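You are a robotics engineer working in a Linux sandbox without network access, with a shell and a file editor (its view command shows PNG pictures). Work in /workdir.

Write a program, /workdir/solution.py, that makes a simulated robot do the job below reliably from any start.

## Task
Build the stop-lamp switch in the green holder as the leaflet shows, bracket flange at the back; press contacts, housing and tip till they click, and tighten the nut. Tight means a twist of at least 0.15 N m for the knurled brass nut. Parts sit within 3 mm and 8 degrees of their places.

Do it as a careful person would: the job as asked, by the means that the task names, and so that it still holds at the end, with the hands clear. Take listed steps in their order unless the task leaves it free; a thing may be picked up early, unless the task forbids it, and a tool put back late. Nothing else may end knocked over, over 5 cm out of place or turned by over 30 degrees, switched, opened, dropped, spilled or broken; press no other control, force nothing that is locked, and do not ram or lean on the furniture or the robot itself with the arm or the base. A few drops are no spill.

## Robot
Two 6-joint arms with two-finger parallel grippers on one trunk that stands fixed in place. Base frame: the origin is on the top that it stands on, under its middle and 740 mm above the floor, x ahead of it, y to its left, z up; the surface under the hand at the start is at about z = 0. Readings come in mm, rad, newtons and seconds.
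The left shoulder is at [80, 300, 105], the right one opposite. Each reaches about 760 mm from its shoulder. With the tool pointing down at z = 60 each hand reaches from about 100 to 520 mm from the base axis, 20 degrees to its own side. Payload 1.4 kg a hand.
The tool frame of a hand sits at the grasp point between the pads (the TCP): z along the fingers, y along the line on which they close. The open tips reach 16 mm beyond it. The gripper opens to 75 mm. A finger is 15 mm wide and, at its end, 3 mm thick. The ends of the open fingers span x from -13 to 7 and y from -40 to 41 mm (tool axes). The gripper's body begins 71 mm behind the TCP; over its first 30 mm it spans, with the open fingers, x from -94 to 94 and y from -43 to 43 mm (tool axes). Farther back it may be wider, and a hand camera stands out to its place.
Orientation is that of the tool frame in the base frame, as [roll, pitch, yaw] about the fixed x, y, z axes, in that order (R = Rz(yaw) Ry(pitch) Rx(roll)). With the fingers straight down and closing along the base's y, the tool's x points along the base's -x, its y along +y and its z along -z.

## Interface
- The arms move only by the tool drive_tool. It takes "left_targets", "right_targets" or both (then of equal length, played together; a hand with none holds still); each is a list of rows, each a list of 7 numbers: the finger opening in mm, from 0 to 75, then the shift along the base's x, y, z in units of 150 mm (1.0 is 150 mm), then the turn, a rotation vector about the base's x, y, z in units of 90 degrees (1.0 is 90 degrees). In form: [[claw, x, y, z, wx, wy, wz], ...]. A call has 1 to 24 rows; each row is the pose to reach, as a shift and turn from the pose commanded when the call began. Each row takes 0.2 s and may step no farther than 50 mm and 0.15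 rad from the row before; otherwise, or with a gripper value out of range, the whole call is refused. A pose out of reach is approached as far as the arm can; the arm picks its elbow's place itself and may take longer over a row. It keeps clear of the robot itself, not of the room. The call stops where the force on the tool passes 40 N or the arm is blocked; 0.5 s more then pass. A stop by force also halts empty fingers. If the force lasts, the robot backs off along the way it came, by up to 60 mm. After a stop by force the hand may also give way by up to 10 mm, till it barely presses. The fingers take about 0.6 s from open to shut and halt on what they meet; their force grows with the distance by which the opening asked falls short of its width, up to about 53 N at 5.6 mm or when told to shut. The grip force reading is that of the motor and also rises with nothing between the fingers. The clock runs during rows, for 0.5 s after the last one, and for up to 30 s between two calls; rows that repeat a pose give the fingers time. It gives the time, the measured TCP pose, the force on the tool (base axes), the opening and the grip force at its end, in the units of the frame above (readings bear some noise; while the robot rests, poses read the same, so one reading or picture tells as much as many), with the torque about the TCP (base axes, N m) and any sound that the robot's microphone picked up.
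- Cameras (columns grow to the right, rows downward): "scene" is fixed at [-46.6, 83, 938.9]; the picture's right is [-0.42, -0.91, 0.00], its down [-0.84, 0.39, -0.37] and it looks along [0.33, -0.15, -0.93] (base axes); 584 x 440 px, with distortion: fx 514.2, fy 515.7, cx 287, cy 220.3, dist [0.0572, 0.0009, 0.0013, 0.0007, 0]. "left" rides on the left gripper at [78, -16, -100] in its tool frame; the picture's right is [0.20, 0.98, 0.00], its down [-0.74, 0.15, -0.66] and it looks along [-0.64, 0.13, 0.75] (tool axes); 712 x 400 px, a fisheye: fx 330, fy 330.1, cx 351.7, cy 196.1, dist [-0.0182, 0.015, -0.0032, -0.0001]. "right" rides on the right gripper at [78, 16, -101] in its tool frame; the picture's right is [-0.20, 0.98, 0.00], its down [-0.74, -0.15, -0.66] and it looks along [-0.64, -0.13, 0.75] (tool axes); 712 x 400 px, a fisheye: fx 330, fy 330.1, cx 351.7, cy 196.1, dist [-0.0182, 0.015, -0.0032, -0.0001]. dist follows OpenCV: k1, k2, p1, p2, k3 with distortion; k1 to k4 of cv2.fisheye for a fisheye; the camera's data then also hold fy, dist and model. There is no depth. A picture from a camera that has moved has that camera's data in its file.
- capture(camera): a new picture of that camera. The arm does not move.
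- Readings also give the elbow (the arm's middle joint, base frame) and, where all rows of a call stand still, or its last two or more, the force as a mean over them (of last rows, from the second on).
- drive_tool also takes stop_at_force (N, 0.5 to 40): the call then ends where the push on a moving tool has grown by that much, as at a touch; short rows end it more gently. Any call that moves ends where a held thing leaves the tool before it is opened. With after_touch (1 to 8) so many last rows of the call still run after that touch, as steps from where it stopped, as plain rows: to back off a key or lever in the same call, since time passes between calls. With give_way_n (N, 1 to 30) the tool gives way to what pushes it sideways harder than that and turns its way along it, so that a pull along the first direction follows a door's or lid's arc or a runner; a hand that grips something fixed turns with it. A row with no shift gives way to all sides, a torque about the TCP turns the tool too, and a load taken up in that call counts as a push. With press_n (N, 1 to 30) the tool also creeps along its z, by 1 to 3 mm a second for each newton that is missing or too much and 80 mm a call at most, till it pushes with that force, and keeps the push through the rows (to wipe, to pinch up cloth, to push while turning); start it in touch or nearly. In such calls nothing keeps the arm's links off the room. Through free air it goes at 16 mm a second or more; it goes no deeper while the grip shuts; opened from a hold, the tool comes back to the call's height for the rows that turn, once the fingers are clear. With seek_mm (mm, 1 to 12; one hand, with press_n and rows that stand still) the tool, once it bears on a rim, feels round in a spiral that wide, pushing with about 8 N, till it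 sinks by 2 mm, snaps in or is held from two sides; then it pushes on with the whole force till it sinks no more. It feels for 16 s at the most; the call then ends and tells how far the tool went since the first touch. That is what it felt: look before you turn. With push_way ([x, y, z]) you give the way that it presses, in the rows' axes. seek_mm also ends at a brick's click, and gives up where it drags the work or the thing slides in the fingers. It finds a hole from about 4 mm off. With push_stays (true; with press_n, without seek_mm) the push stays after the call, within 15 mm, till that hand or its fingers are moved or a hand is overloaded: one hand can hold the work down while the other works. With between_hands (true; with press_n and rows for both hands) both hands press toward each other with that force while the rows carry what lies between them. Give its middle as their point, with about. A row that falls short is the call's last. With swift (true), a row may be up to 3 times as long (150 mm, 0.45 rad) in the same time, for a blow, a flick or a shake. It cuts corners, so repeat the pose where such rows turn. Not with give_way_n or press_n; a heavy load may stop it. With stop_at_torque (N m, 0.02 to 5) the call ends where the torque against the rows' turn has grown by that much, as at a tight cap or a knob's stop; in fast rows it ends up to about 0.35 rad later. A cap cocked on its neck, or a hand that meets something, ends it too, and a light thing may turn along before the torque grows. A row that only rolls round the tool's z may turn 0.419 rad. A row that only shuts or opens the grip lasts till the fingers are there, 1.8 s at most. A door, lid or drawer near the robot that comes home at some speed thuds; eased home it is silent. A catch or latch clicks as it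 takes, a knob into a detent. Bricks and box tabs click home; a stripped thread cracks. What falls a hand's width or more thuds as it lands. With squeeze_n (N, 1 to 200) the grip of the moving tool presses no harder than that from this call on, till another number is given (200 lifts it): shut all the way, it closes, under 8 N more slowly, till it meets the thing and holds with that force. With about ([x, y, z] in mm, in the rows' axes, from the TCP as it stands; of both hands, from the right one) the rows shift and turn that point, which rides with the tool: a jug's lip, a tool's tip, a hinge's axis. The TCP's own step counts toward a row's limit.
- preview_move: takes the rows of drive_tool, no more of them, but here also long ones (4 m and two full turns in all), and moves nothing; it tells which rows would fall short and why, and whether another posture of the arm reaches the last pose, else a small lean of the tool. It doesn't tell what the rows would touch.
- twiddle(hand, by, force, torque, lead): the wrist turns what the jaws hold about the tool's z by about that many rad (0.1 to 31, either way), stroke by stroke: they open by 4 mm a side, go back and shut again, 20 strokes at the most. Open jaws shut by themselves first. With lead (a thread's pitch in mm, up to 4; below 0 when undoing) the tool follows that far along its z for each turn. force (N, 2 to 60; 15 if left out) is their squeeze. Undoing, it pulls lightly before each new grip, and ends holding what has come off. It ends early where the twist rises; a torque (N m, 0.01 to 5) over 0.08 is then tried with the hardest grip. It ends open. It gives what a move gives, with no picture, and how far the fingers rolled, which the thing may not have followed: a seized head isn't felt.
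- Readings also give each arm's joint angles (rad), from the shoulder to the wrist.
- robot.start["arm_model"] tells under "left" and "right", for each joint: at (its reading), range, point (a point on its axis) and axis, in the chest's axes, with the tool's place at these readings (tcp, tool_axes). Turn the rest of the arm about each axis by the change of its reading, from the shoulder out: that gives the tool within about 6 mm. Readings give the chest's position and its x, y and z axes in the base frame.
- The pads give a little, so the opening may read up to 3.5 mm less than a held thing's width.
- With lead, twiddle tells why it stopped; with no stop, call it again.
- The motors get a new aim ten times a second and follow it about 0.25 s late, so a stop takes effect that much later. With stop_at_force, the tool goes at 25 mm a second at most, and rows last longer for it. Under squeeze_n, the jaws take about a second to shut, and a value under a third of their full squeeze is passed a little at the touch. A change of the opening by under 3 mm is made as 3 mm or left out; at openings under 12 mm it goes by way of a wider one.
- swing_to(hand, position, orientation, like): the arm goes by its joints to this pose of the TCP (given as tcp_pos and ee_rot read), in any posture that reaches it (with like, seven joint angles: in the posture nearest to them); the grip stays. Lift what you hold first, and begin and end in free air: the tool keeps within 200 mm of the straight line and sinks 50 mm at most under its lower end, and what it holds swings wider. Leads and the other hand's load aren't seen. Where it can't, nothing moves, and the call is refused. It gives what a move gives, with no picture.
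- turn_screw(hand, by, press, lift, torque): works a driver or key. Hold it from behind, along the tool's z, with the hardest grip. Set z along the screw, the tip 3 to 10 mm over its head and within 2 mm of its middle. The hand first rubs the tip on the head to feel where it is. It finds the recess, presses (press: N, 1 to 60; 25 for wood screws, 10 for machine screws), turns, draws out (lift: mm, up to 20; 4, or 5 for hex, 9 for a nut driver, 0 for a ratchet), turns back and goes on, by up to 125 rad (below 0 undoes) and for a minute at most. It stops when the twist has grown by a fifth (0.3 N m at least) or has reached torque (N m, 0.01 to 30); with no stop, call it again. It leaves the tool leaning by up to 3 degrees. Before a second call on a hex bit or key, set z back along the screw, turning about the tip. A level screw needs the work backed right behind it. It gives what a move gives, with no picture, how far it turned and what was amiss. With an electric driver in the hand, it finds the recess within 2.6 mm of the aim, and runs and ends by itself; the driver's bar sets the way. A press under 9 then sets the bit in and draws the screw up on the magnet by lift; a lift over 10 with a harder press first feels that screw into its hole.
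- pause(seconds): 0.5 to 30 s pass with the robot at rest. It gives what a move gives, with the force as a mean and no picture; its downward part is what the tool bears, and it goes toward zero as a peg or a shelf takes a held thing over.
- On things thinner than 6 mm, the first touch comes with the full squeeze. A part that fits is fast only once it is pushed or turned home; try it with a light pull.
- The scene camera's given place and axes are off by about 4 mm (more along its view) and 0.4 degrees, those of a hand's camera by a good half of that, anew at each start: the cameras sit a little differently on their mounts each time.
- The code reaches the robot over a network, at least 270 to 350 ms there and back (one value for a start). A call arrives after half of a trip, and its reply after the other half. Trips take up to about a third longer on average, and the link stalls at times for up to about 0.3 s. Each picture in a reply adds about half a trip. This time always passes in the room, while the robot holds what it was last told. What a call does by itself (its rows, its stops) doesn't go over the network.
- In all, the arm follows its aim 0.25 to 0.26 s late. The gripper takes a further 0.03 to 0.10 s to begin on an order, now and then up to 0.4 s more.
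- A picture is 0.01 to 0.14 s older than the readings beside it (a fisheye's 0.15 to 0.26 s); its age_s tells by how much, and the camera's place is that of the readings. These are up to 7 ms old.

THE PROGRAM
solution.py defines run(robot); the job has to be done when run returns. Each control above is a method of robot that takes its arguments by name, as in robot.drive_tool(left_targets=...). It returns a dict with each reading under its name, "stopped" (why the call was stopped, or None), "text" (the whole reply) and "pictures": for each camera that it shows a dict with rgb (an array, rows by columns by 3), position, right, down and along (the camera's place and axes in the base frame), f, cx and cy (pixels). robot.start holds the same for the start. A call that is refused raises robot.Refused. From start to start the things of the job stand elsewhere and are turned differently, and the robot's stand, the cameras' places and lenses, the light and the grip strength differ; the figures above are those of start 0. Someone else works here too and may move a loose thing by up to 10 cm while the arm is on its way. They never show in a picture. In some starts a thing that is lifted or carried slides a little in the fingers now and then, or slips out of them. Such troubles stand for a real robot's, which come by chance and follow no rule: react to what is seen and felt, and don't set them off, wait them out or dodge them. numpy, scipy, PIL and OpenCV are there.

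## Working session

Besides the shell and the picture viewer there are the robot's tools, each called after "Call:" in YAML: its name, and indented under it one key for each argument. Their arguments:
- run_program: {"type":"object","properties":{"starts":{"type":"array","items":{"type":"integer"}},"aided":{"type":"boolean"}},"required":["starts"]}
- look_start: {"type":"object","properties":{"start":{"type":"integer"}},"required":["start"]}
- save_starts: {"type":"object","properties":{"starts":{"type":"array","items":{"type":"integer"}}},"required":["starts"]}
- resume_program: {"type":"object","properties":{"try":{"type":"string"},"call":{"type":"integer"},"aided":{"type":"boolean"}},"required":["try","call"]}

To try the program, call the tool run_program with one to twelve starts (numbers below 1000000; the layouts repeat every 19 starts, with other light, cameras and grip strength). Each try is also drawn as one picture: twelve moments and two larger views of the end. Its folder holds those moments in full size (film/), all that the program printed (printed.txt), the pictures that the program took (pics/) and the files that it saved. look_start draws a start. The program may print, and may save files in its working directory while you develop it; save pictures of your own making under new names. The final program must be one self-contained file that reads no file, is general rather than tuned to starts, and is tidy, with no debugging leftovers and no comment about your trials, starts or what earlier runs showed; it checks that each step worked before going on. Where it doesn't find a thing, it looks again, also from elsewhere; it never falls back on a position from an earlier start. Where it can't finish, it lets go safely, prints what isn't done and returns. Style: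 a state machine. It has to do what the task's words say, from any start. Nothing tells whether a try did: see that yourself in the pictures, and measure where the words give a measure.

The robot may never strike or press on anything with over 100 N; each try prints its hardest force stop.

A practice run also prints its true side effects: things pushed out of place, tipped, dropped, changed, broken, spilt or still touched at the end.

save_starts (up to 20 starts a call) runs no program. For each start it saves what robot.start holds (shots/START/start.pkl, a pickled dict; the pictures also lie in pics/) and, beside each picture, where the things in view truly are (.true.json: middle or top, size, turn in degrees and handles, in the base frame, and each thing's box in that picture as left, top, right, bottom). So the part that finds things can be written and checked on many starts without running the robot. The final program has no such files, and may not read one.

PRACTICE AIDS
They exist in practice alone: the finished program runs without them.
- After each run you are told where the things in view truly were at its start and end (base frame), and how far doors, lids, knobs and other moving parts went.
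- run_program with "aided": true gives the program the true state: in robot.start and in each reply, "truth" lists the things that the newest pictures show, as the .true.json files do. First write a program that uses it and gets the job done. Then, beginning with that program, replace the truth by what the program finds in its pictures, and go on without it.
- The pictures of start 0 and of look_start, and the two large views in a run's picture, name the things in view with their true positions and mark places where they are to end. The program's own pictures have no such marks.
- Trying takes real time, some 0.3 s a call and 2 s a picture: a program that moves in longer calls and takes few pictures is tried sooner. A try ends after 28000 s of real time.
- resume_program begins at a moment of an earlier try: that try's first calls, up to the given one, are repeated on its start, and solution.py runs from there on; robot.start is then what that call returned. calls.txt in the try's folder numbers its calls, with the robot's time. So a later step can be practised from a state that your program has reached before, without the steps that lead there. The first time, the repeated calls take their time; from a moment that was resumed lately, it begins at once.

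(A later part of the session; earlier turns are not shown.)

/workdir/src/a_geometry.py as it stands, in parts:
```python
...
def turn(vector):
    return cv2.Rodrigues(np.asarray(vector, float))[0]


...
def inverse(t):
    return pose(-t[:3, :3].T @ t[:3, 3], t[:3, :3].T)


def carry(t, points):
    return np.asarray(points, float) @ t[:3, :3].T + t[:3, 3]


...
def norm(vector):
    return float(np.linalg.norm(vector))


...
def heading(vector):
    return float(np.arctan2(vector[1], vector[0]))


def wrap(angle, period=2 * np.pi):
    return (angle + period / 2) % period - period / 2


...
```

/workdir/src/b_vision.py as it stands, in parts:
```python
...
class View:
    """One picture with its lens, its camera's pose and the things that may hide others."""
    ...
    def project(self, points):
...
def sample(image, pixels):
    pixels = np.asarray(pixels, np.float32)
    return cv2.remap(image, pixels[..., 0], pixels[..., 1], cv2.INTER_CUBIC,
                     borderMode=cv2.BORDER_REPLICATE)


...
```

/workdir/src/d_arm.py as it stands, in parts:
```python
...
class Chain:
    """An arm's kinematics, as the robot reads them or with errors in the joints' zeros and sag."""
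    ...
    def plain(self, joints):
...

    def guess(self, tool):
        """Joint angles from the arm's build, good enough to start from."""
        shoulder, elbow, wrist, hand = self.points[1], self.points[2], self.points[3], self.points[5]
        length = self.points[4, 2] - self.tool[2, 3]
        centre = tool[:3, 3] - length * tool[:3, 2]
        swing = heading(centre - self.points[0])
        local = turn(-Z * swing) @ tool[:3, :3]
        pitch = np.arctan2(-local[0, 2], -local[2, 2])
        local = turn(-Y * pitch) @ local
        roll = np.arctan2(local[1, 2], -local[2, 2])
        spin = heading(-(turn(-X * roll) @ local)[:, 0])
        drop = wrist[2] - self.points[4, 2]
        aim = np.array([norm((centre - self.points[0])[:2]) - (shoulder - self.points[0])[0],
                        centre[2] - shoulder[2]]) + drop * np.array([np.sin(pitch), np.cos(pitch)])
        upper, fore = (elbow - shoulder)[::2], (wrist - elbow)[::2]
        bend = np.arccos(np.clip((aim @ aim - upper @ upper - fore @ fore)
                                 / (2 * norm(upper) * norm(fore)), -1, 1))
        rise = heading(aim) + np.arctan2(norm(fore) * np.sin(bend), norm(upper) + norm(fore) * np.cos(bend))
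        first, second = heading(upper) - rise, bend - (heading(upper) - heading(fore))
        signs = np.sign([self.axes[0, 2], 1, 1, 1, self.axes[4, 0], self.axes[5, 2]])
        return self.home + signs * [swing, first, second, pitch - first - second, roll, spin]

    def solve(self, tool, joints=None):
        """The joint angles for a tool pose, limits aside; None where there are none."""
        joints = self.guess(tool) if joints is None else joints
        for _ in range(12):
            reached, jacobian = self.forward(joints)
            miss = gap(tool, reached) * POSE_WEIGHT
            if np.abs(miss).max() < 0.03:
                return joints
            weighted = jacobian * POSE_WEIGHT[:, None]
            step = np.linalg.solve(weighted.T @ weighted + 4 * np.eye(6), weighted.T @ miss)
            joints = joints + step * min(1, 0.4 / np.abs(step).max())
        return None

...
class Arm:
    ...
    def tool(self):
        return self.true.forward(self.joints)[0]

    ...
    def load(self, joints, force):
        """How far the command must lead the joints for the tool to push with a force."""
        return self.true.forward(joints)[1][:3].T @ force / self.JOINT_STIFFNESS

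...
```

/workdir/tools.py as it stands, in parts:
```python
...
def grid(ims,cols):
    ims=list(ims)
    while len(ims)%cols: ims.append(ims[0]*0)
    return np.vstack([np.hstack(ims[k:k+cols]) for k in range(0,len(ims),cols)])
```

```bash
cd /workdir && cat solution.py | tail -120; cat exp/lib0.py; cat cal4.py; cat cal3.py; ls shots/0 shots/0/pics; cat shots/0/pics/000_scene.true.json | head -c 5000
```

```text
import numpy as np,pickle
from scipy.spatial.transform import Rotation as Rot
J=[0,1,3,4,5,6]
class Kin:
    def __init__(s,start,side):
        m=start['arm_model'][side];c=np.array([0,0,105.])
        s.at=np.array(m['at'])[J];s.rng=np.array(m['range'])[J];s.pt=np.array(m['point'])[J]+c;s.ax=np.array(m['axis'])[J];s.ax/=np.linalg.norm(s.ax,axis=1)[:,None]
        s.p0=np.array(m['tcp'])+c;s.R0=Rot.from_matrix(np.array(m['tool_axes']).T).as_matrix()
    def fk(s,q):
        R=np.eye(3);t=np.zeros(3);A=[];P=[]
        for i in range(6):
            A.append(R@s.ax[i]);P.append(R@s.pt[i]+t)
            Ri=Rot.from_rotvec(s.ax[i]*(q[i]-s.at[i])).as_matrix()
            t=t+R@(s.pt[i]-Ri@s.pt[i]);R=R@Ri
        p=R@s.p0+t;A=np.array(A);P=np.array(P)
        return p,R@s.R0,np.vstack([np.cross(A,p-P).T,A.T])
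    def ik(s,p,R,q=None):
        if q is None:
            q=s.at.copy();a=np.arctan2(p[1]-s.pt[0][1],p[0]-s.pt[0][0]);q[0]=a*s.ax[0][2]
        for _ in range(40):
            pp,RR,Jm=s.fk(q);e=np.r_[p-pp,Rot.from_matrix(R@RR.T).as_rotvec()]
            W=np.r_[1,1,1,200,200,200]
            if np.abs(e*W).max()<1e-3:break
            A=Jm*W[:,None];dq=np.linalg.solve(A.T@A+1*np.eye(6),A.T@(e*W));q=q+dq*min(1,0.4/np.abs(dq).max())
        return q,np.abs(e*W).max()
import numpy as np, pickle, time
from scipy.spatial.transform import Rotation as Rot
def down(yaw=0,pitch=0,roll=0):
    R0=np.diag([-1.,1,-1])
    return Rot.from_euler('z',yaw,degrees=True).as_matrix()@Rot.from_euler('y',pitch,degrees=True).as_matrix()@Rot.from_euler('x',roll,degrees=True).as_matrix()@R0
class Arm:
    def __init__(s,robot,side):
        s.r=robot;s.side=side;s.last=robot.start
        s.p,s.R=s.meas();s.g=75
    def meas(s):
        return np.array(s.last[s.side+'_tcp_pos'],float),Rot.from_euler('xyz',s.last[s.side+'_ee_rot']).as_matrix()
    def go(s,p=None,R=None,g=None,step=30,hold=1,**k):
        p=s.p if p is None else np.array(p,float);R=s.R if R is None else R
        if g is not None:s.g=g
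        while True:
            d=p-s.p;w=Rot.from_matrix(R@s.R.T).as_rotvec()
            n=int(max(1,np.ceil(np.linalg.norm(d)/step),np.ceil(np.linalg.norm(w)/0.14)))
            m=min(n,24-hold)
            rows=[[s.g,*(d*i/n/150),*(w*i/n/(np.pi/2))] for i in range(1,m+1)]
            rows+=[rows[-1]]*hold
            s.last=s.r.drive_tool(**{s.side+'_targets':[[float(v) for v in r] for r in rows]},**k)
            s.p=s.p+d*m/n;s.R=Rot.from_rotvec(w*m/n).as_matrix()@s.R
            if m==n or s.last['stopped']:break
        return s.last
    def show(s,tag=''):
        p,R=s.meas()
        print(tag,'cmd',s.p.round(1),'err',(p-s.p).round(1),np.degrees(Rot.from_matrix(R@s.R.T).as_rotvec()).round(1),'F',s.last[s.side+'_contact_force'],'open',s.last[s.side+'_opening'],s.last['stopped'],list(s.last.get('pictures',{})),'t',s.last['t'])
def run(robot):
    log=[]
    arms={s:Arm(robot,s) for s in('right','left')};K={s:Kin(robot.start,s) for s in arms}
    def ok(s,p,R):
        q,e=K[s].ik(np.array(p,float),R);return e<.1 and (q>K[s].rng[:,0]+.03).all() and (q<K[s].rng[:,1]-.03).all()
    def lean(s,p,yaw,l):
        b=K[s].pt[0];a=np.arctan2(p[1]-b[1],p[0]-b[0]);ax=np.array([np.sin(a),-np.cos(a),0])
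        for ll in range(l,70,2):
            R=Rot.from_rotvec(ax*np.radians(ll)).as_matrix()@down(yaw)
            if ok(s,p,R):return R
    def go(s,p,R,cams=(),tag='',**k):
        A=arms[s];A.go(p,R,**k)
        rec=dict(side=s,p=A.p.copy(),R=A.R.copy(),tag=tag,r={k:v for k,v in A.last.items() if k not in('pictures','truth')},pics={})
        for c in cams:
            r=robot.capture(camera=c);rec['pics'][c]=r['pictures'][c];rec['r2']={k:v for k,v in r.items() if k not in('pictures','truth')}
        log.append(rec)
        if 'short' in A.last['text'] or A.last['stopped']:print(A.last['text'])
    rng=np.random.default_rng(1);H=np.array([314,-76,20.])
    s='right'
    for i in range(22):
        while True:
            p=H+[rng.uniform(-110,40),rng.uniform(-110,90),rng.uniform(62,110)];R=lean(s,p,rng.uniform(-50,130),int(rng.uniform(-8,25)))
            if R is None:continue
            c=p+R@[78,16,-101];d=R.T@(H-c);d/=np.linalg.norm(d)
            u=d@[-.2,.98,0];v=d@[-.74,-.15,-.66]
            if abs(u)<.4 and -.35<v<-.08:break
        go(s,p,R,['right'],'cal')
    p0=np.array([314,-76,90.]);R=down(0)
    go(s,p0+[0,0,25],R,tag='fr');go(s,p0,R,['right'],'fr')
    for ax in range(3):
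        for d in [1,2,3,4,6,8,7,6,5,4,3,2,0,-2,-4,-6,0]:
            p=p0.copy();p[ax]+=d;go(s,p,R,['right'] if d in(8,-6) else (),'fr%d'%ax)
    for d in [80,70,60,55,65,75,90]:
        go(s,[314,-76,d],R,['right'] if d in(55,90) else (),'frz')
    # leaflet
    for p in ([400,-40,150],[410,-170,150]):
        go(s,p,lean(s,p,10,32),['right'],'leaf')
    go(s,[300,-40,110],down(0))
    s='left'
    go(s,[300,200,120],lean(s,[300,200,120],-30,0))
    p=[270,75,110];go(s,p,lean(s,p,-70,40),['left'],'lf')
    for yaw,g in((0,75),(-40,75),(30,30),(75,30),(110,30),(110,0),(30,0)):
        go('right',[300,-40,110],down(yaw),['left','right'],'fing',g=g,hold=4)
    go('right',[300,-250,110],down(0),g=75)
    for i in range(10):
        while True:
            p=H+[rng.uniform(-110,20),rng.uniform(0,160),rng.uniform(62,110)];R=lean(s,p,rng.uniform(-110,0),int(rng.uniform(-8,25)))
            if R is None:continue
            c=p+R@[78,-16,-101];d=R.T@(H-c);d/=np.linalg.norm(d)
            u=d@[.2,.98,0];v=d@[-.74,.15,-.66]
            if abs(u)<.4 and -.35<v<.1:break
        go(s,p,R,['left'],'cal')
    pickle.dump((robot.start,log),open('log.pkl','wb'))
import numpy as np, pickle, time
from scipy.spatial.transform import Rotation as Rot
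def down(yaw=0,pitch=0,roll=0):
    R0=np.diag([-1.,1,-1])
    return Rot.from_euler('z',yaw,degrees=True).as_matrix()@Rot.from_euler('y',pitch,degrees=True).as_matrix()@Rot.from_euler('x',roll,degrees=True).as_matrix()@R0
class Arm:
    def __init__(s,robot,side):
        s.r=robot;s.side=side;s.last=robot.start
        s.p,s.R=s.meas();s.g=75
    def meas(s):
        return np.array(s.last[s.side+'_tcp_pos'],float),Rot.from_euler('xyz',s.last[s.side+'_ee_rot']).as_matrix()
    def go(s,p=None,R=None,g=None,step=30,hold=1,**k):
        p=s.p if p is None else np.array(p,float);R=s.R if R is None else R
        if g is not None:s.g=g
        while True:
            d=p-s.p;w=Rot.from_matrix(R@s.R.T).as_rotvec()
            n=int(max(1,np.ceil(np.linalg.norm(d)/step),np.ceil(np.linalg.norm(w)/0.14)))
            m=min(n,24-hold)
            rows=[[s.g,*(d*i/n/150),*(w*i/n/(np.pi/2))] for i in range(1,m+1)]
            rows+=[rows[-1]]*hold
            s.last=s.r.drive_tool(**{s.side+'_targets':[[float(v) for v in r] for r in rows]},**k)
            s.p=s.p+d*m/n;s.R=Rot.from_rotvec(w*m/n).as_matrix()@s.R
            if m==n or s.last['stopped']:break
        return s.last
    def show(s,tag=''):
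        p,R=s.meas()
        print(tag,'cmd',s.p.round(1),'err',(p-s.p).round(1),np.degrees(Rot.from_matrix(R@s.R.T).as_rotvec()).round(1),'F',s.last[s.side+'_contact_force'],'open',s.last[s.side+'_opening'],s.last['stopped'],list(s.last.get('pictures',{})),'t',s.last['t'])
from dev import *
import cal1,cal3
from cal1 import defaults
def holder():
    s=Shape(1.6).box(63.4,89.3,.5,8,'grey').box(40,47.9,8,23,'green').rim(16.75,28.7,23).rim(8.25,36.2,8,(-25.8,0))
    for i in(-1,1):
        for j in(-1,1): s.cone(7.5,7.5,8,10.9,'white',(i*22,j*36),rims=(1,))
    return s
H=pose([315,-80,0]);HS=holder()
def load_views():
    try: return pickle.load(open('views.pkl','rb'))
    except Exception: pass
    out=[]
    for n in(0,2,3):
        st,log=pickle.load(open(f'runs/004_start{n}/log.pkl','rb'))
        for r in log:
            if r['tag'] in('cal','fr','lf'):
                for c,p in r['pics'].items(): out.append((n,c,p))
    for f in sorted(glob.glob('runs/003_start0/pics/*_right.png'))[1:]:
        p=json.load(open(f[:-4]+'.json'));p['rgb']=cv2.imread(f)[...,::-1].copy();out.append((100,'right',p))
    res=[]
    for n,c,p in out:
        v=View(p)
        if not v.shows(v.project(H[:3,3]),30):continue
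        f=cal1.coarse(v,HS,H)
        if f.agreement>.65 and f.count>200: res.append((n,c,p,v.pose))
    pickle.dump(res,open('views.pkl','wb'));return res
F=cal3.finger(**pickle.load(open('finger.pkl','rb')))
def mk(x):
    v=View(x[2]);v.pose=x[3];v.n=x[0]
    M=shifted(cal3.MM[x[1]],{0:[-.8,3.5,5],100:[-.8,3.5,5],2:[-1,-.8,.7],3:[-1.9,-.7,6]}[x[0]] if x[1]=='right' else [0,0,2]);v.hand=[(F,inverse(M)@t) for t in cal3.places(75)]
    return v
def rect(v,x0,x1,y0,y1,z,s=6):
    A,B=np.meshgrid(np.arange(x1,x0,-1/s),np.arange(y1,y0,-1/s),indexing='ij')
    im=sample(v.rgb[...,::-1].copy(),v.project(np.stack([A,B,A*0+z],-1)))
    for k in range(0,im.shape[1],10*s): im[:,k]//=2
    for k in range(0,im.shape[0],10*s): im[k]//=2
    return im
def near(V,P,ns=None,k=99):
    c=[v for v in V if (ns is None or v.n in ns) and v.shows(v.project(P),25) and not v.hidden(np.array([P],float),[],6)[0] and v.project(P)[1]<290]
    return sorted(c,key=lambda v:norm(v.eye-P))[:k]
if __name__=='__main__':
    V=[mk(x) for x in load_views()];print(len(V))
    a=near(V,[263,59,20],[0,100,3]);b=near(V,[263,-215,10],[0,100,3]);print(len(a),len(b))
    cv2.imwrite('v/a.png',grid([rect(a[0],233,293,-11,129,5),rect(a[0],233,293,-11,129,22),rect(a[2],233,293,-11,129,5),rect(a[2],233,293,-11,129,22),rect(b[0],233,293,-285,-145,5),rect(b[2],233,293,-285,-145,5)],2))
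from dev import *
import copy
from cal1 import defaults
def finger(zt=16,xf=6,kf=.01,ki=.045,y0=-.2,t0=2.8,z1=-11,t1=5.6,z2=-46,t2=17,xb0=-4,zb1=-2,xb1=-20,xb2=-52):
    yi=lambda z:y0+ki*(zt-z);xfr=lambda z:xf+kf*(zt-z)
    s=Shape(1.5)
    out=[(xfr(z),yi(z)+t,z) for z,t in((zt,t0),(z1,t1),(z2,t2))]
    inn=[(xfr(z),yi(z),z) for z in(zt,z2)]
    back=[(x,yi(z),z) for x,z in((xb0,zt),(xb1,zb1),(xb2,-40))]
    s.path(out).path(inn).path(back).line(out[0],inn[0]).line(inn[0],back[0])
    s.solid([out[0],inn[0],back[0],np.add(back[0],[0,t0,0]),out[1],(xfr(z1),yi(z1),z1),back[1],np.add(back[1],[0,2,0]),(xb1+(xb2-xb1)*(z1-zb1)/(-40-zb1),yi(z1),z1)])
    s.solid([out[1],(xfr(z1),yi(z1),z1),(xb1+(xb2-xb1)*(z1-zb1)/(-40-zb1),yi(z1),z1),out[2],inn[1],back[2],np.add(back[2],[0,8,0])])
    return s
M0=pose([78,16,-100.6],Rotation.from_matrix([[-0.2029, -0.7385, -0.643], [0.9792, -0.1533, -0.1328], [0, -0.6565, 0.7543]]).as_matrix())
MIR=np.diag([1,-1,1,1.]);MM={'right':M0,'left':MIR@M0@np.diag([-1,1,1,1.])}
def places(op): return [pose([0,op/2,0]),MIR@pose([0,op/2,0])]
if __name__=='__main__':
    par=defaults(finger);obs=[];sets={}
    for n in range(19):
        st=pickle.load(open(f'shots/{n}/start.pkl','rb'))
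        for side in MM: sets[n,side]=[(st['pictures'][side],st[side+'_opening'])]
    ext=[]
    for n in(0,2,3):
        st,log=pickle.load(open(f'runs/004_start{n}/log.pkl','rb'))
        rs=[r for r in log if r['tag']=='fing']
        sets[n,'right']+=[(r['pics']['right'],r['r']['right_opening']) for r in rs for _ in range(2) if r['r']['right_opening']>1]
        ext+=[(n,r) for r in rs]
    for rep in range(3):
      S=finger(**par);obs=[]
      for key,l in sets.items():
        v=View(l[0][0]);best=None;th=[(S,t) for t in places(l[0][1])]
        for dy,dz in itertools.product((-4,-2,0,2,4),(-3,0,3,6)):
            v.pose=shifted(MM[key[1]],[0,dy,dz]);f=fit_camera(v,th,stiffness(3,.004),prior=MM[key[1]])
            if best is None or f.agreement>best.agreement:best=f
        for p,op in l:
            v=View(p);v.pose=best.pose
            for t in places(op): obs.append(dict(view=copy.copy(v),place=t,move='camera',group=key,a=best.agreement))
      par=bundle(finger,par,[k for k in par if k not in('zt','xf','zb1','z2')],obs,10,reaches=(5,4,3,3,2.5,2,1.6),firm=stiffness(3,.0003))
    G=np.array([gap(o['view'].pose,MM[o['group'][1]]) for o in {o['group']:o for o in obs}.values()])
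    print(G[0::2].mean(0),G[1::2].mean(0),G.std(0)*[1,1,1,57,57,57]);print(G[[0,4,6]]);print(np.array([o['a'] for o in {o['group']:o for o in obs}.values()]))
    S=finger(**par)
    ims=[draw(o['view'],[(S,t) for t in places(2*abs(o['place'][1,3]))],[0,0,-25],170,1.5) for o in (obs[0],obs[10],obs[-1])]
    pickle.dump(par,open('finger.pkl','wb'))
    for n,r in [ext[i] for i in(0,2,4)]:
        v=View(r['pics']['left']);T=tcp_of(r['r'],'right');B=Shape();th=places(r['r']['right_opening'])
        for t in th:
            B.points=np.vstack([B.points,carry(t,S.points)]);B.tangents=np.vstack([B.tangents,S.tangents@t[:3,:3].T])
            for c in S.corners:B.solid(carry(t,c))
        aim_camera(v,B,T,50,np.arange(-6,7,2)*DEG);f=fit_thing([v],B,T,stiffness(4,.04));print(f.agreement)
        ims.append(draw(v,[(B,f.pose)],carry(T,[0,0,-15]),85,3))
    cv2.imwrite('v/a.png',grid(ims,3))
shots/0:
pics
start.pkl

shots/0/pics:
000_left.json
000_left.png
000_left.true.json
000_right.json
000_right.png
000_right.true.json
000_scene.json
000_scene.png
000_scene.true.json
{"time_s": 0.0, "things": [{"name": "white terminal base", "centre": [326.0, 42.0, 14.0], "size": [34.0, 28.0, 28.0], "yaw": -48.0, "tilt": 0, "foot_top_z": [0.0, 28.0], "box": [216, 214, 236, 235]}, {"name": "steel spring", "centre": [312.0, -24.0, 7.0], "size": [8.0, 8.0, 14.0], "yaw": 172.0, "tilt": 0, "foot_top_z": [0.0, 14.0], "box": [258, 215, 263, 221]}, {"name": "yellow slider", "centre": [349.0, -142.0, 8.0], "size": [15.0, 15.0, 16.0], "yaw": -131.0, "tilt": 0, "foot_top_z": [0.0, 16.0], "box": [302, 174, 311, 186]}, {"name": "black plunger", "centre": [297.0, -14.0, 20.0], "size": [11.0, 11.0, 41.0], "yaw": -107.0, "tilt": 0, "foot_top_z": [0.0, 41.0], "box": [256, 219, 262, 230]}, {"name": "pedal bracket",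 "centre": [216.0, -108.0, 2.0], "size": [26.0, 32.0, 22.0], "yaw": 18.0, "tilt": 34, "foot_top_z": [-17.0, 20.0], "box": [309, 233, 332, 255]}, {"name": "steel washer", "centre": [265.0, -223.0, 6.0], "size": [23.0, 24.0, 2.0], "yaw": -98.0, "tilt": 0, "foot_top_z": [5.0, 7.0], "box": [355, 194, 367, 205]}, {"name": "blue switch housing", "centre": [300.0, -320.0, 26.0], "size": [34.0, 28.0, 51.0], "yaw": 179.0, "tilt": 0, "foot_top_z": [0.0, 51.0], "box": [385, 151, 410, 178]}, {"name": "knurled brass nut", "centre": [157.0, -307.0, 5.0], "size": [23.0, 24.0, 9.0], "yaw": -72.0, "tilt": 0, "foot_top_z": [0.0, 9.0], "box": [419, 223, 432, 236]}, {"name": "red rubber tip", "centre": [428.0, -273.0, 6.0], "size": [14.0, 14.0, 12.0], "yaw": 157.0, "tilt": 0, "foot_top_z": [0.0, 12.0], "box": [343, 122, 350, 130]}, {"name": "fifth switch plunger", "centre": [405.0, 286.0, 31.0], "handles": [[409.0, 285.0, 35.0]], "moves": "slides", "axis": [-0.64, 0.23, -0.73], "now": 0.0, "shut_open": [0.0, 8.0], "box": [86, 233, 90, 239]}, {"name": "white door switch", "centre": [402.0, 287.0, 8.0], "size": [45.0, 18.0, 28.0], "yaw": -20.0, "tilt": 43, "foot_top_z": [-18.0, 33.0], "box": [83, 230, 98, 253]}, {"name": "sixth switch plunger", "centre": [406.0, 225.0, 31.0], "handles": [[409.0, 225.0, 35.0]], "moves": "slides", "axis": [-0.68, -0.08, -0.73], "now": 0.0, "shut_open": [0.0, 8.0], "box": [117, 220, 123, 226]}, {"name": "third switch plunger", "centre": [325.0, 286.0, 31.0], "handles": [[329.0, 285.0, 35.0]], "moves": "slides", "axis": [-0.64, 0.23, -0.73], "now": 0.0, "shut_open": [0.0, 8.0], "box": [99, 270, 103, 276]}, {"name": "white door switch", "centre": [402.0, 224.0, 8.0], "size": [45.0, 18.0, 28.0], "yaw": 7.0, "tilt": 43, "foot_top_z": [-18.0, 33.0], "box": [117, 218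, 132, 240]}, {"name": "white door switch", "centre": [322.0, 287.0, 8.0], "size": [45.0, 18.0, 28.0], "yaw": -20.0, "tilt": 43, "foot_top_z": [-18.0, 33.0], "box": [96, 267, 111, 291]}, {"name": "fourth switch plunger", "centre": [326.0, 224.0, 31.0], "handles": [[330.0, 223.0, 35.0]], "moves": "slides", "axis": [-0.68, 0.05, -0.73], "now": 0.0, "shut_open": [0.0, 8.0], "box": [132, 256, 137, 262]}]}
```

View /workdir/start0/pics/000_scene.png

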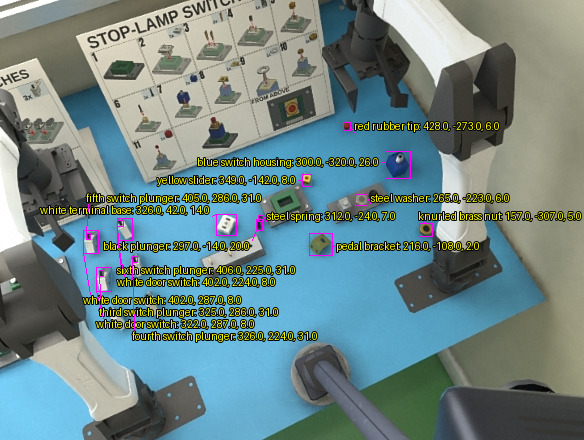

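View /workdir/start0/pics/000_right.png

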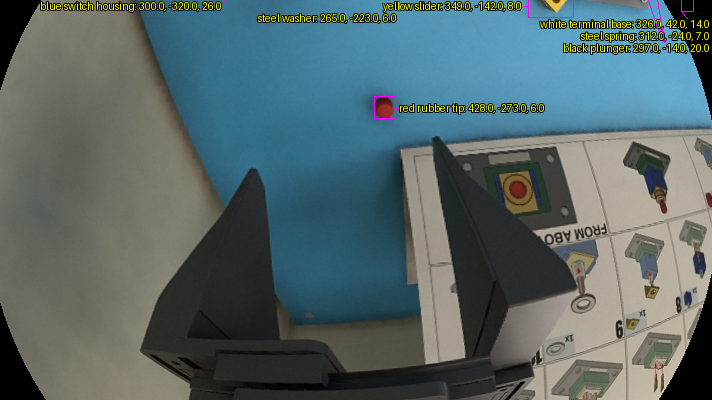

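```bash
cd /workdir && ls v | head -50; python3 - <<'E'
from dev import *
st,log=pickle.load(open('runs/004_start0/log.pkl','rb'))
L=[r for r in log if r['tag']=='leaf']
ims=[cv2.resize(r['pics']['right']['rgb'][::-1,::-1,::-1],None,fx=2,fy=2,interpolation=cv2.INTER_CUBIC) for r in L]
cv2.imwrite('v/a.png',np.vstack(ims))
print(st['arm_model']['right'])
print(st['text'][:1500])
E
```

```text
a.png
b.png
sc0.png
sc12.png
sc16.png
sc4.png
sc8.png
tops.png
z0.png
z1.png
{'at': [0.00367, 0.43424, 0.0, 1.27008, 1.43012, 1.56172, 0.01152], 'range': [[-2.58309, 3.01942], [-1.53589, 2.05949], [0.0, 0.0], [0.03491, 3.05433], [-1.53589, 1.53589], [0.03491, 3.10669], [-2.05949, 2.05949]], 'point': [[60.0, -300.0, -40.9], [80.0, -299.9, 0.0], [80.0, -299.9, 0.0], [191.1, -299.5, 239.5], [441.9, -298.6, 266.4], [481.9, -298.5, 192.7], [442.6, -298.3, 157.1]], 'axis': [[0.0, 0.0, 1.0], [-0.0036, 1.0, 0.0], [0.0, 0.0, 0.0], [-0.0036, 1.0, 0.0], [-0.0036, 1.0, 0.0], [-1.0, -0.0036, -0.0072], [0.0071, 0.0091, -0.9999]], 'slides': [False, False, False, False, False, False, False], 'tcp': [399.6, -296.8, 25.8], 'tool_axes': [[-0.9999, 0.008, -0.0071], [0.0079, 0.9999, 0.0091], [0.0071, 0.0091, -0.9999]]}
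t: 0.0
left_tcp_pos: [398.9, 296.6, 130.3]
left_ee_rot: [-3.133, 0.005, -3.133]
left_contact_force: [-0.3, 0.0, -0.3]
left_wrist_torque: [0.02, -0.03, 0.01]
left_opening: 75.1
left_gripper_force: 0.0
left_joint angles: [0.003, 0.433, 0.0, 1.276, 1.428, 1.562, 0.012]
left_elbow: [191.1, 299.1, 345.0]
right_tcp_pos: [399.6, -296.9, 130.8]
right_ee_rot: [3.133, 0.007, 3.133]
right_contact_force: [0.1, 0.3, 0.1]
right_wrist_torque: [0.03, -0.02, 0.03]
right_opening: 75.1
right_gripper_force: 0.2
right_joint angles: [0.003, 0.435, 0.0, 1.271, 1.429, 1.562, 0.012]
right_elbow: [191.0, -300.0, 345.1]
chest position: [-0.1, -0.1, 104.9]
chest axes: [[1.0, 0.0, 0.0], [0.0, 1.0, 0.0], [0.0, 0.0, 1.0]]
```

View /workdir/v/a.png

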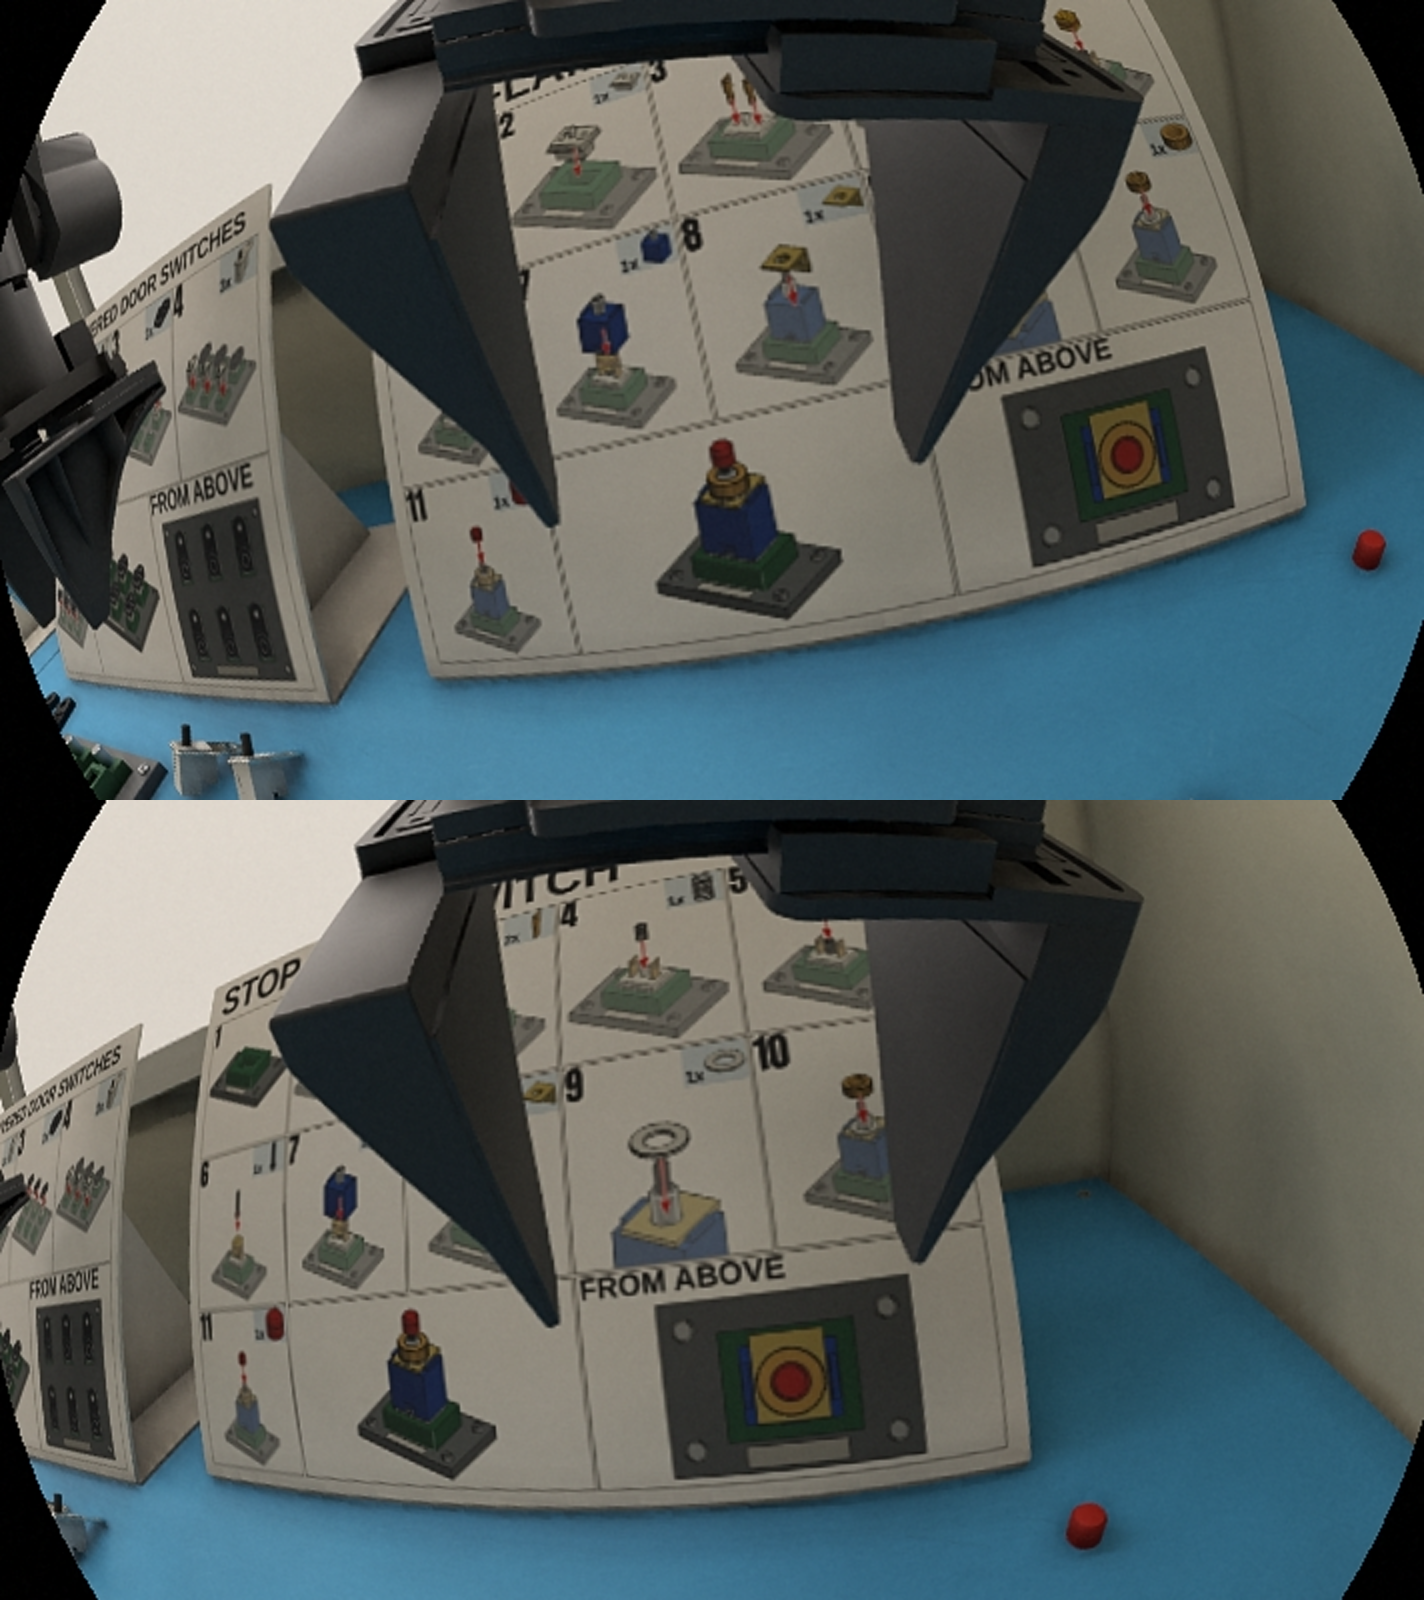

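```bash
cd /workdir && python3 - <<'E'
from dev import *
ims=[]
for n in range(19):
    st=pickle.load(open(f'shots/{n}/start.pkl','rb'))
    v=View(st['pictures']['scene'])
    A,B=np.meshgrid(np.arange(520,-20,-1/.42),np.arange(400,-500,-1/.42),indexing='ij')
    im=sample(v.rgb[...,::-1].copy(),v.project(np.stack([A,B,A*0],-1)))
    cv2.putText(im,str(n),(3,16),0,0.6,(0,0,255),2);ims.append(im)
cv2.imwrite('v/a.png',grid(ims,4))
E
```

```text
(no output)
```

View /workdir/v/a.png

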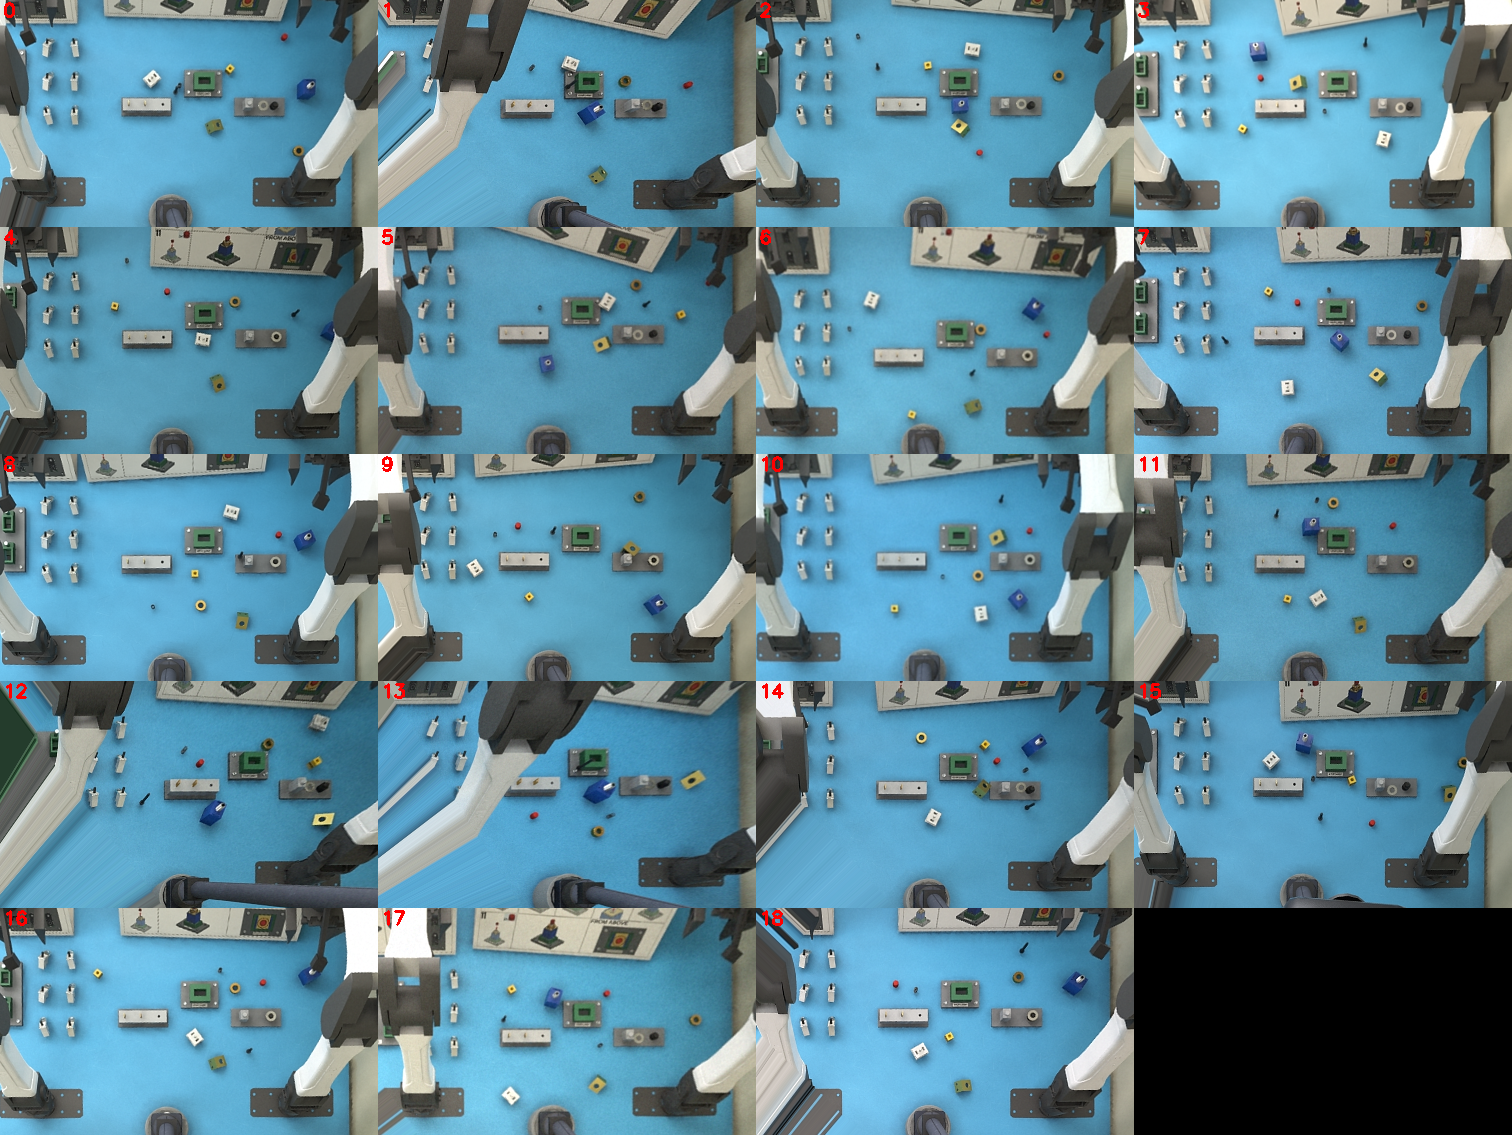

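```bash
cd /workdir && python3 - <<'E'
import re
s=open('src/d_arm.py').read()
a=s.index('    def guess(self, tool):');b=s.index('    def solve(self, tool')
s=s[:a]+'''    def guess(self, tool):
        """Joint angles from the arm's build, good enough to start from."""
        base, shoulder, elbow, wrist, cross, flange = self.points
        centre = np.r_[flange[:2], cross[2]]
        aim = carry(tool @ inverse(self.tool), centre) - base
        swing = heading(aim)
        local = turn(-Z * swing) @ tool[:3, :3] @ self.tool[:3, :3].T
        pitch, roll, spin = Rotation.from_matrix(local).as_euler("YXZ")
        aim = np.array([norm(aim[:2]), 0, aim[2]]) + base - shoulder - turn(Y * pitch) @ (centre - wrist)
        aim, upper, fore = aim[::2], (elbow - shoulder)[::2], (wrist - elbow)[::2]
        a, b = norm(upper), norm(fore)
        bend = np.arccos(np.clip((aim @ aim - a * a - b * b) / (2 * a * b), -1, 1))
        first = heading(upper) - heading(aim) - np.arctan2(b * np.sin(bend), a + b * np.cos(bend))
        second = bend - heading(upper) + heading(fore)
        return self.home + [swing, first, second, wrap(pitch - first - second), -roll, -spin]

'''+s[b:]
open('src/d_arm.py','w').write(s)
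E
python3 - <<'E'
from dev import *
st=pickle.load(open('shots/0/start.pkl','rb'))
rng=np.random.default_rng(0)
for side in('right','left'):
    c=Chain(st,side);E=[];bad=0;t=time.time()
    for i in range(300):
        q=c.home+rng.uniform(-1,1,6)*[1,.6,.6,.7,.9,1.9];T=c.plain(q)[0]
        if norm((T[:3,3]-c.points[0])[:2])<150:continue
        E.append(np.abs(c.guess(T)-q));s=c.solve(T);bad+=s is None or np.abs(s-q).max()>.01
    print(np.percentile(E,95,axis=0),bad,len(E),(time.time()-t)/len(E))
for n in range(19):
    st=pickle.load(open(f'shots/{n}/start.pkl','rb'));o=[]
    for cam in('scene','left','right'):
        im=st['pictures'][cam]['rgb'].astype(float)+4
        r,b=np.log(im[...,0]/im[...,1]),np.log(im[...,2]/im[...,1])
        m=(b>.1)&(r<-.3)&(im[...,1]>50)
        o.append((np.median(r[m]).round(2),np.median(b[m]).round(2),np.median(im[...,1][m]),np.percentile(r[m],[3,97]).round(2),np.percentile(b[m],[3,97]).round(2)))
    print(n,*['%5.2f %4.2f %3d %s %s|'%x for x in o])
E
```

```text
[0.01 0.01 0.02 0.02 0.02 0.01] 0 297 0.0007717545185024891
[1.92 0.01 0.02 0.02 1.71 3.56] 86 295 0.002331503367019912
0 -0.57 0.19 169 [-0.72 -0.44] [0.15 0.22]| -0.58 0.18 136 [-0.7  -0.45] [0.15 0.21]| -0.64 0.19 124 [-0.71 -0.48] [0.15 0.21]|
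1 -0.60 0.19 157 [-0.72 -0.45] [0.15 0.22]| -0.64 0.23 144 [-0.76 -0.49] [0.2  0.25]| -0.68 0.19 128 [-0.74 -0.49] [0.15 0.22]|
2 -0.57 0.17 169 [-0.7  -0.47] [0.14 0.2 ]| -0.62 0.20 128 [-0.75 -0.49] [0.17 0.22]| -0.60 0.18 144 [-0.73 -0.48] [0.15 0.2 ]|
3 -0.51 0.15 191 [-0.64 -0.42] [0.11 0.18]| -0.58 0.19 114 [-0.73 -0.45] [0.15 0.23]| -0.66 0.20 143 [-0.77 -0.53] [0.18 0.23]|
4 -0.57 0.17 147 [-0.71 -0.45] [0.13 0.19]| -0.59 0.19 135 [-0.72 -0.47] [0.17 0.22]| -0.64 0.18 126 [-0.76 -0.5 ] [0.15 0.21]|
5 -0.55 0.17 149 [-0.68 -0.43] [0.14 0.2 ]| -0.64 0.23 126 [-0.76 -0.5 ] [0.2  0.25]| -0.67 0.19 121 [-0.72 -0.47] [0.15 0.2 ]|
6 -0.53 0.16 175 [-0.67 -0.44] [0.13 0.19]| -0.59 0.17 150 [-0.69 -0.48] [0.14 0.19]| -0.59 0.17 142 [-0.72 -0.47] [0.14 0.2 ]|
7 -0.54 0.20 166 [-0.68 -0.43] [0.16 0.22]| -0.61 0.20 125 [-0.74 -0.48] [0.17 0.22]| -0.66 0.18 124 [-0.74 -0.52] [0.17 0.21]|
8 -0.59 0.20 170 [-0.74 -0.46] [0.17 0.23]| -0.63 0.21 154 [-0.75 -0.48] [0.19 0.24]| -0.66 0.19 125 [-0.75 -0.5 ] [0.16 0.22]|
9 -0.56 0.17 163 [-0.7  -0.45] [0.13 0.19]| -0.59 0.19 137 [-0.72 -0.46] [0.17 0.22]| -0.68 0.19 136 [-0.74 -0.53] [0.16 0.21]|
10 -0.60 0.21 174 [-0.73 -0.42] [0.17 0.24]| -0.65 0.23 130 [-0.79 -0.51] [0.2  0.25]| -0.64 0.18 141 [-0.74 -0.51] [0.15 0.21]|
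11 -0.57 0.18 148 [-0.73 -0.45] [0.14 0.21]| -0.59 0.18 133 [-0.72 -0.47] [0.16 0.2 ]| -0.66 0.19 119 [-0.73 -0.52] [0.16 0.22]|
12 -0.64 0.19 152 [-0.77 -0.47] [0.15 0.23]| -0.60 0.20 144 [-0.71 -0.46] [0.17 0.23]| -0.62 0.16 134 [-0.7  -0.49] [0.15 0.19]|
13 -0.67 0.22 154 [-0.78 -0.45] [0.18 0.26]| -0.59 0.19 144 [-0.71 -0.47] [0.17 0.22]| -0.61 0.18 134 [-0.73 -0.48] [0.15 0.2 ]|
14 -0.59 0.20 156 [-0.73 -0.48] [0.17 0.24]| -0.64 0.22 111 [-0.78 -0.49] [0.19 0.25]| -0.66 0.20 137 [-0.73 -0.51] [0.16 0.22]|
15 -0.58 0.21 152 [-0.74 -0.46] [0.18 0.24]| -0.57 0.20 173 [-0.7  -0.45] [0.17 0.23]| -0.64 0.21 129 [-0.75 -0.5 ] [0.19 0.25]|
16 -0.56 0.18 181 [-0.69 -0.45] [0.14 0.21]| -0.60 0.17 151 [-0.73 -0.48] [0.15 0.19]| -0.62 0.17 152 [-0.73 -0.45] [0.13 0.42]|
17 -0.57 0.16 178 [-0.71 -0.44] [0.12 0.19]| -0.62 0.21 140 [-0.74 -0.47] [0.17 0.23]| -0.69 0.18 108 [-0.73 -0.52] [0.15 0.2 ]|
18 -0.55 0.20 176 [-0.7  -0.45] [0.18 0.24]| -0.50 0.17 152 [-0.62 -0.4 ] [0.15 0.19]| -0.65 0.21 144 [-0.76 -0.48] [0.18 0.26]|
```

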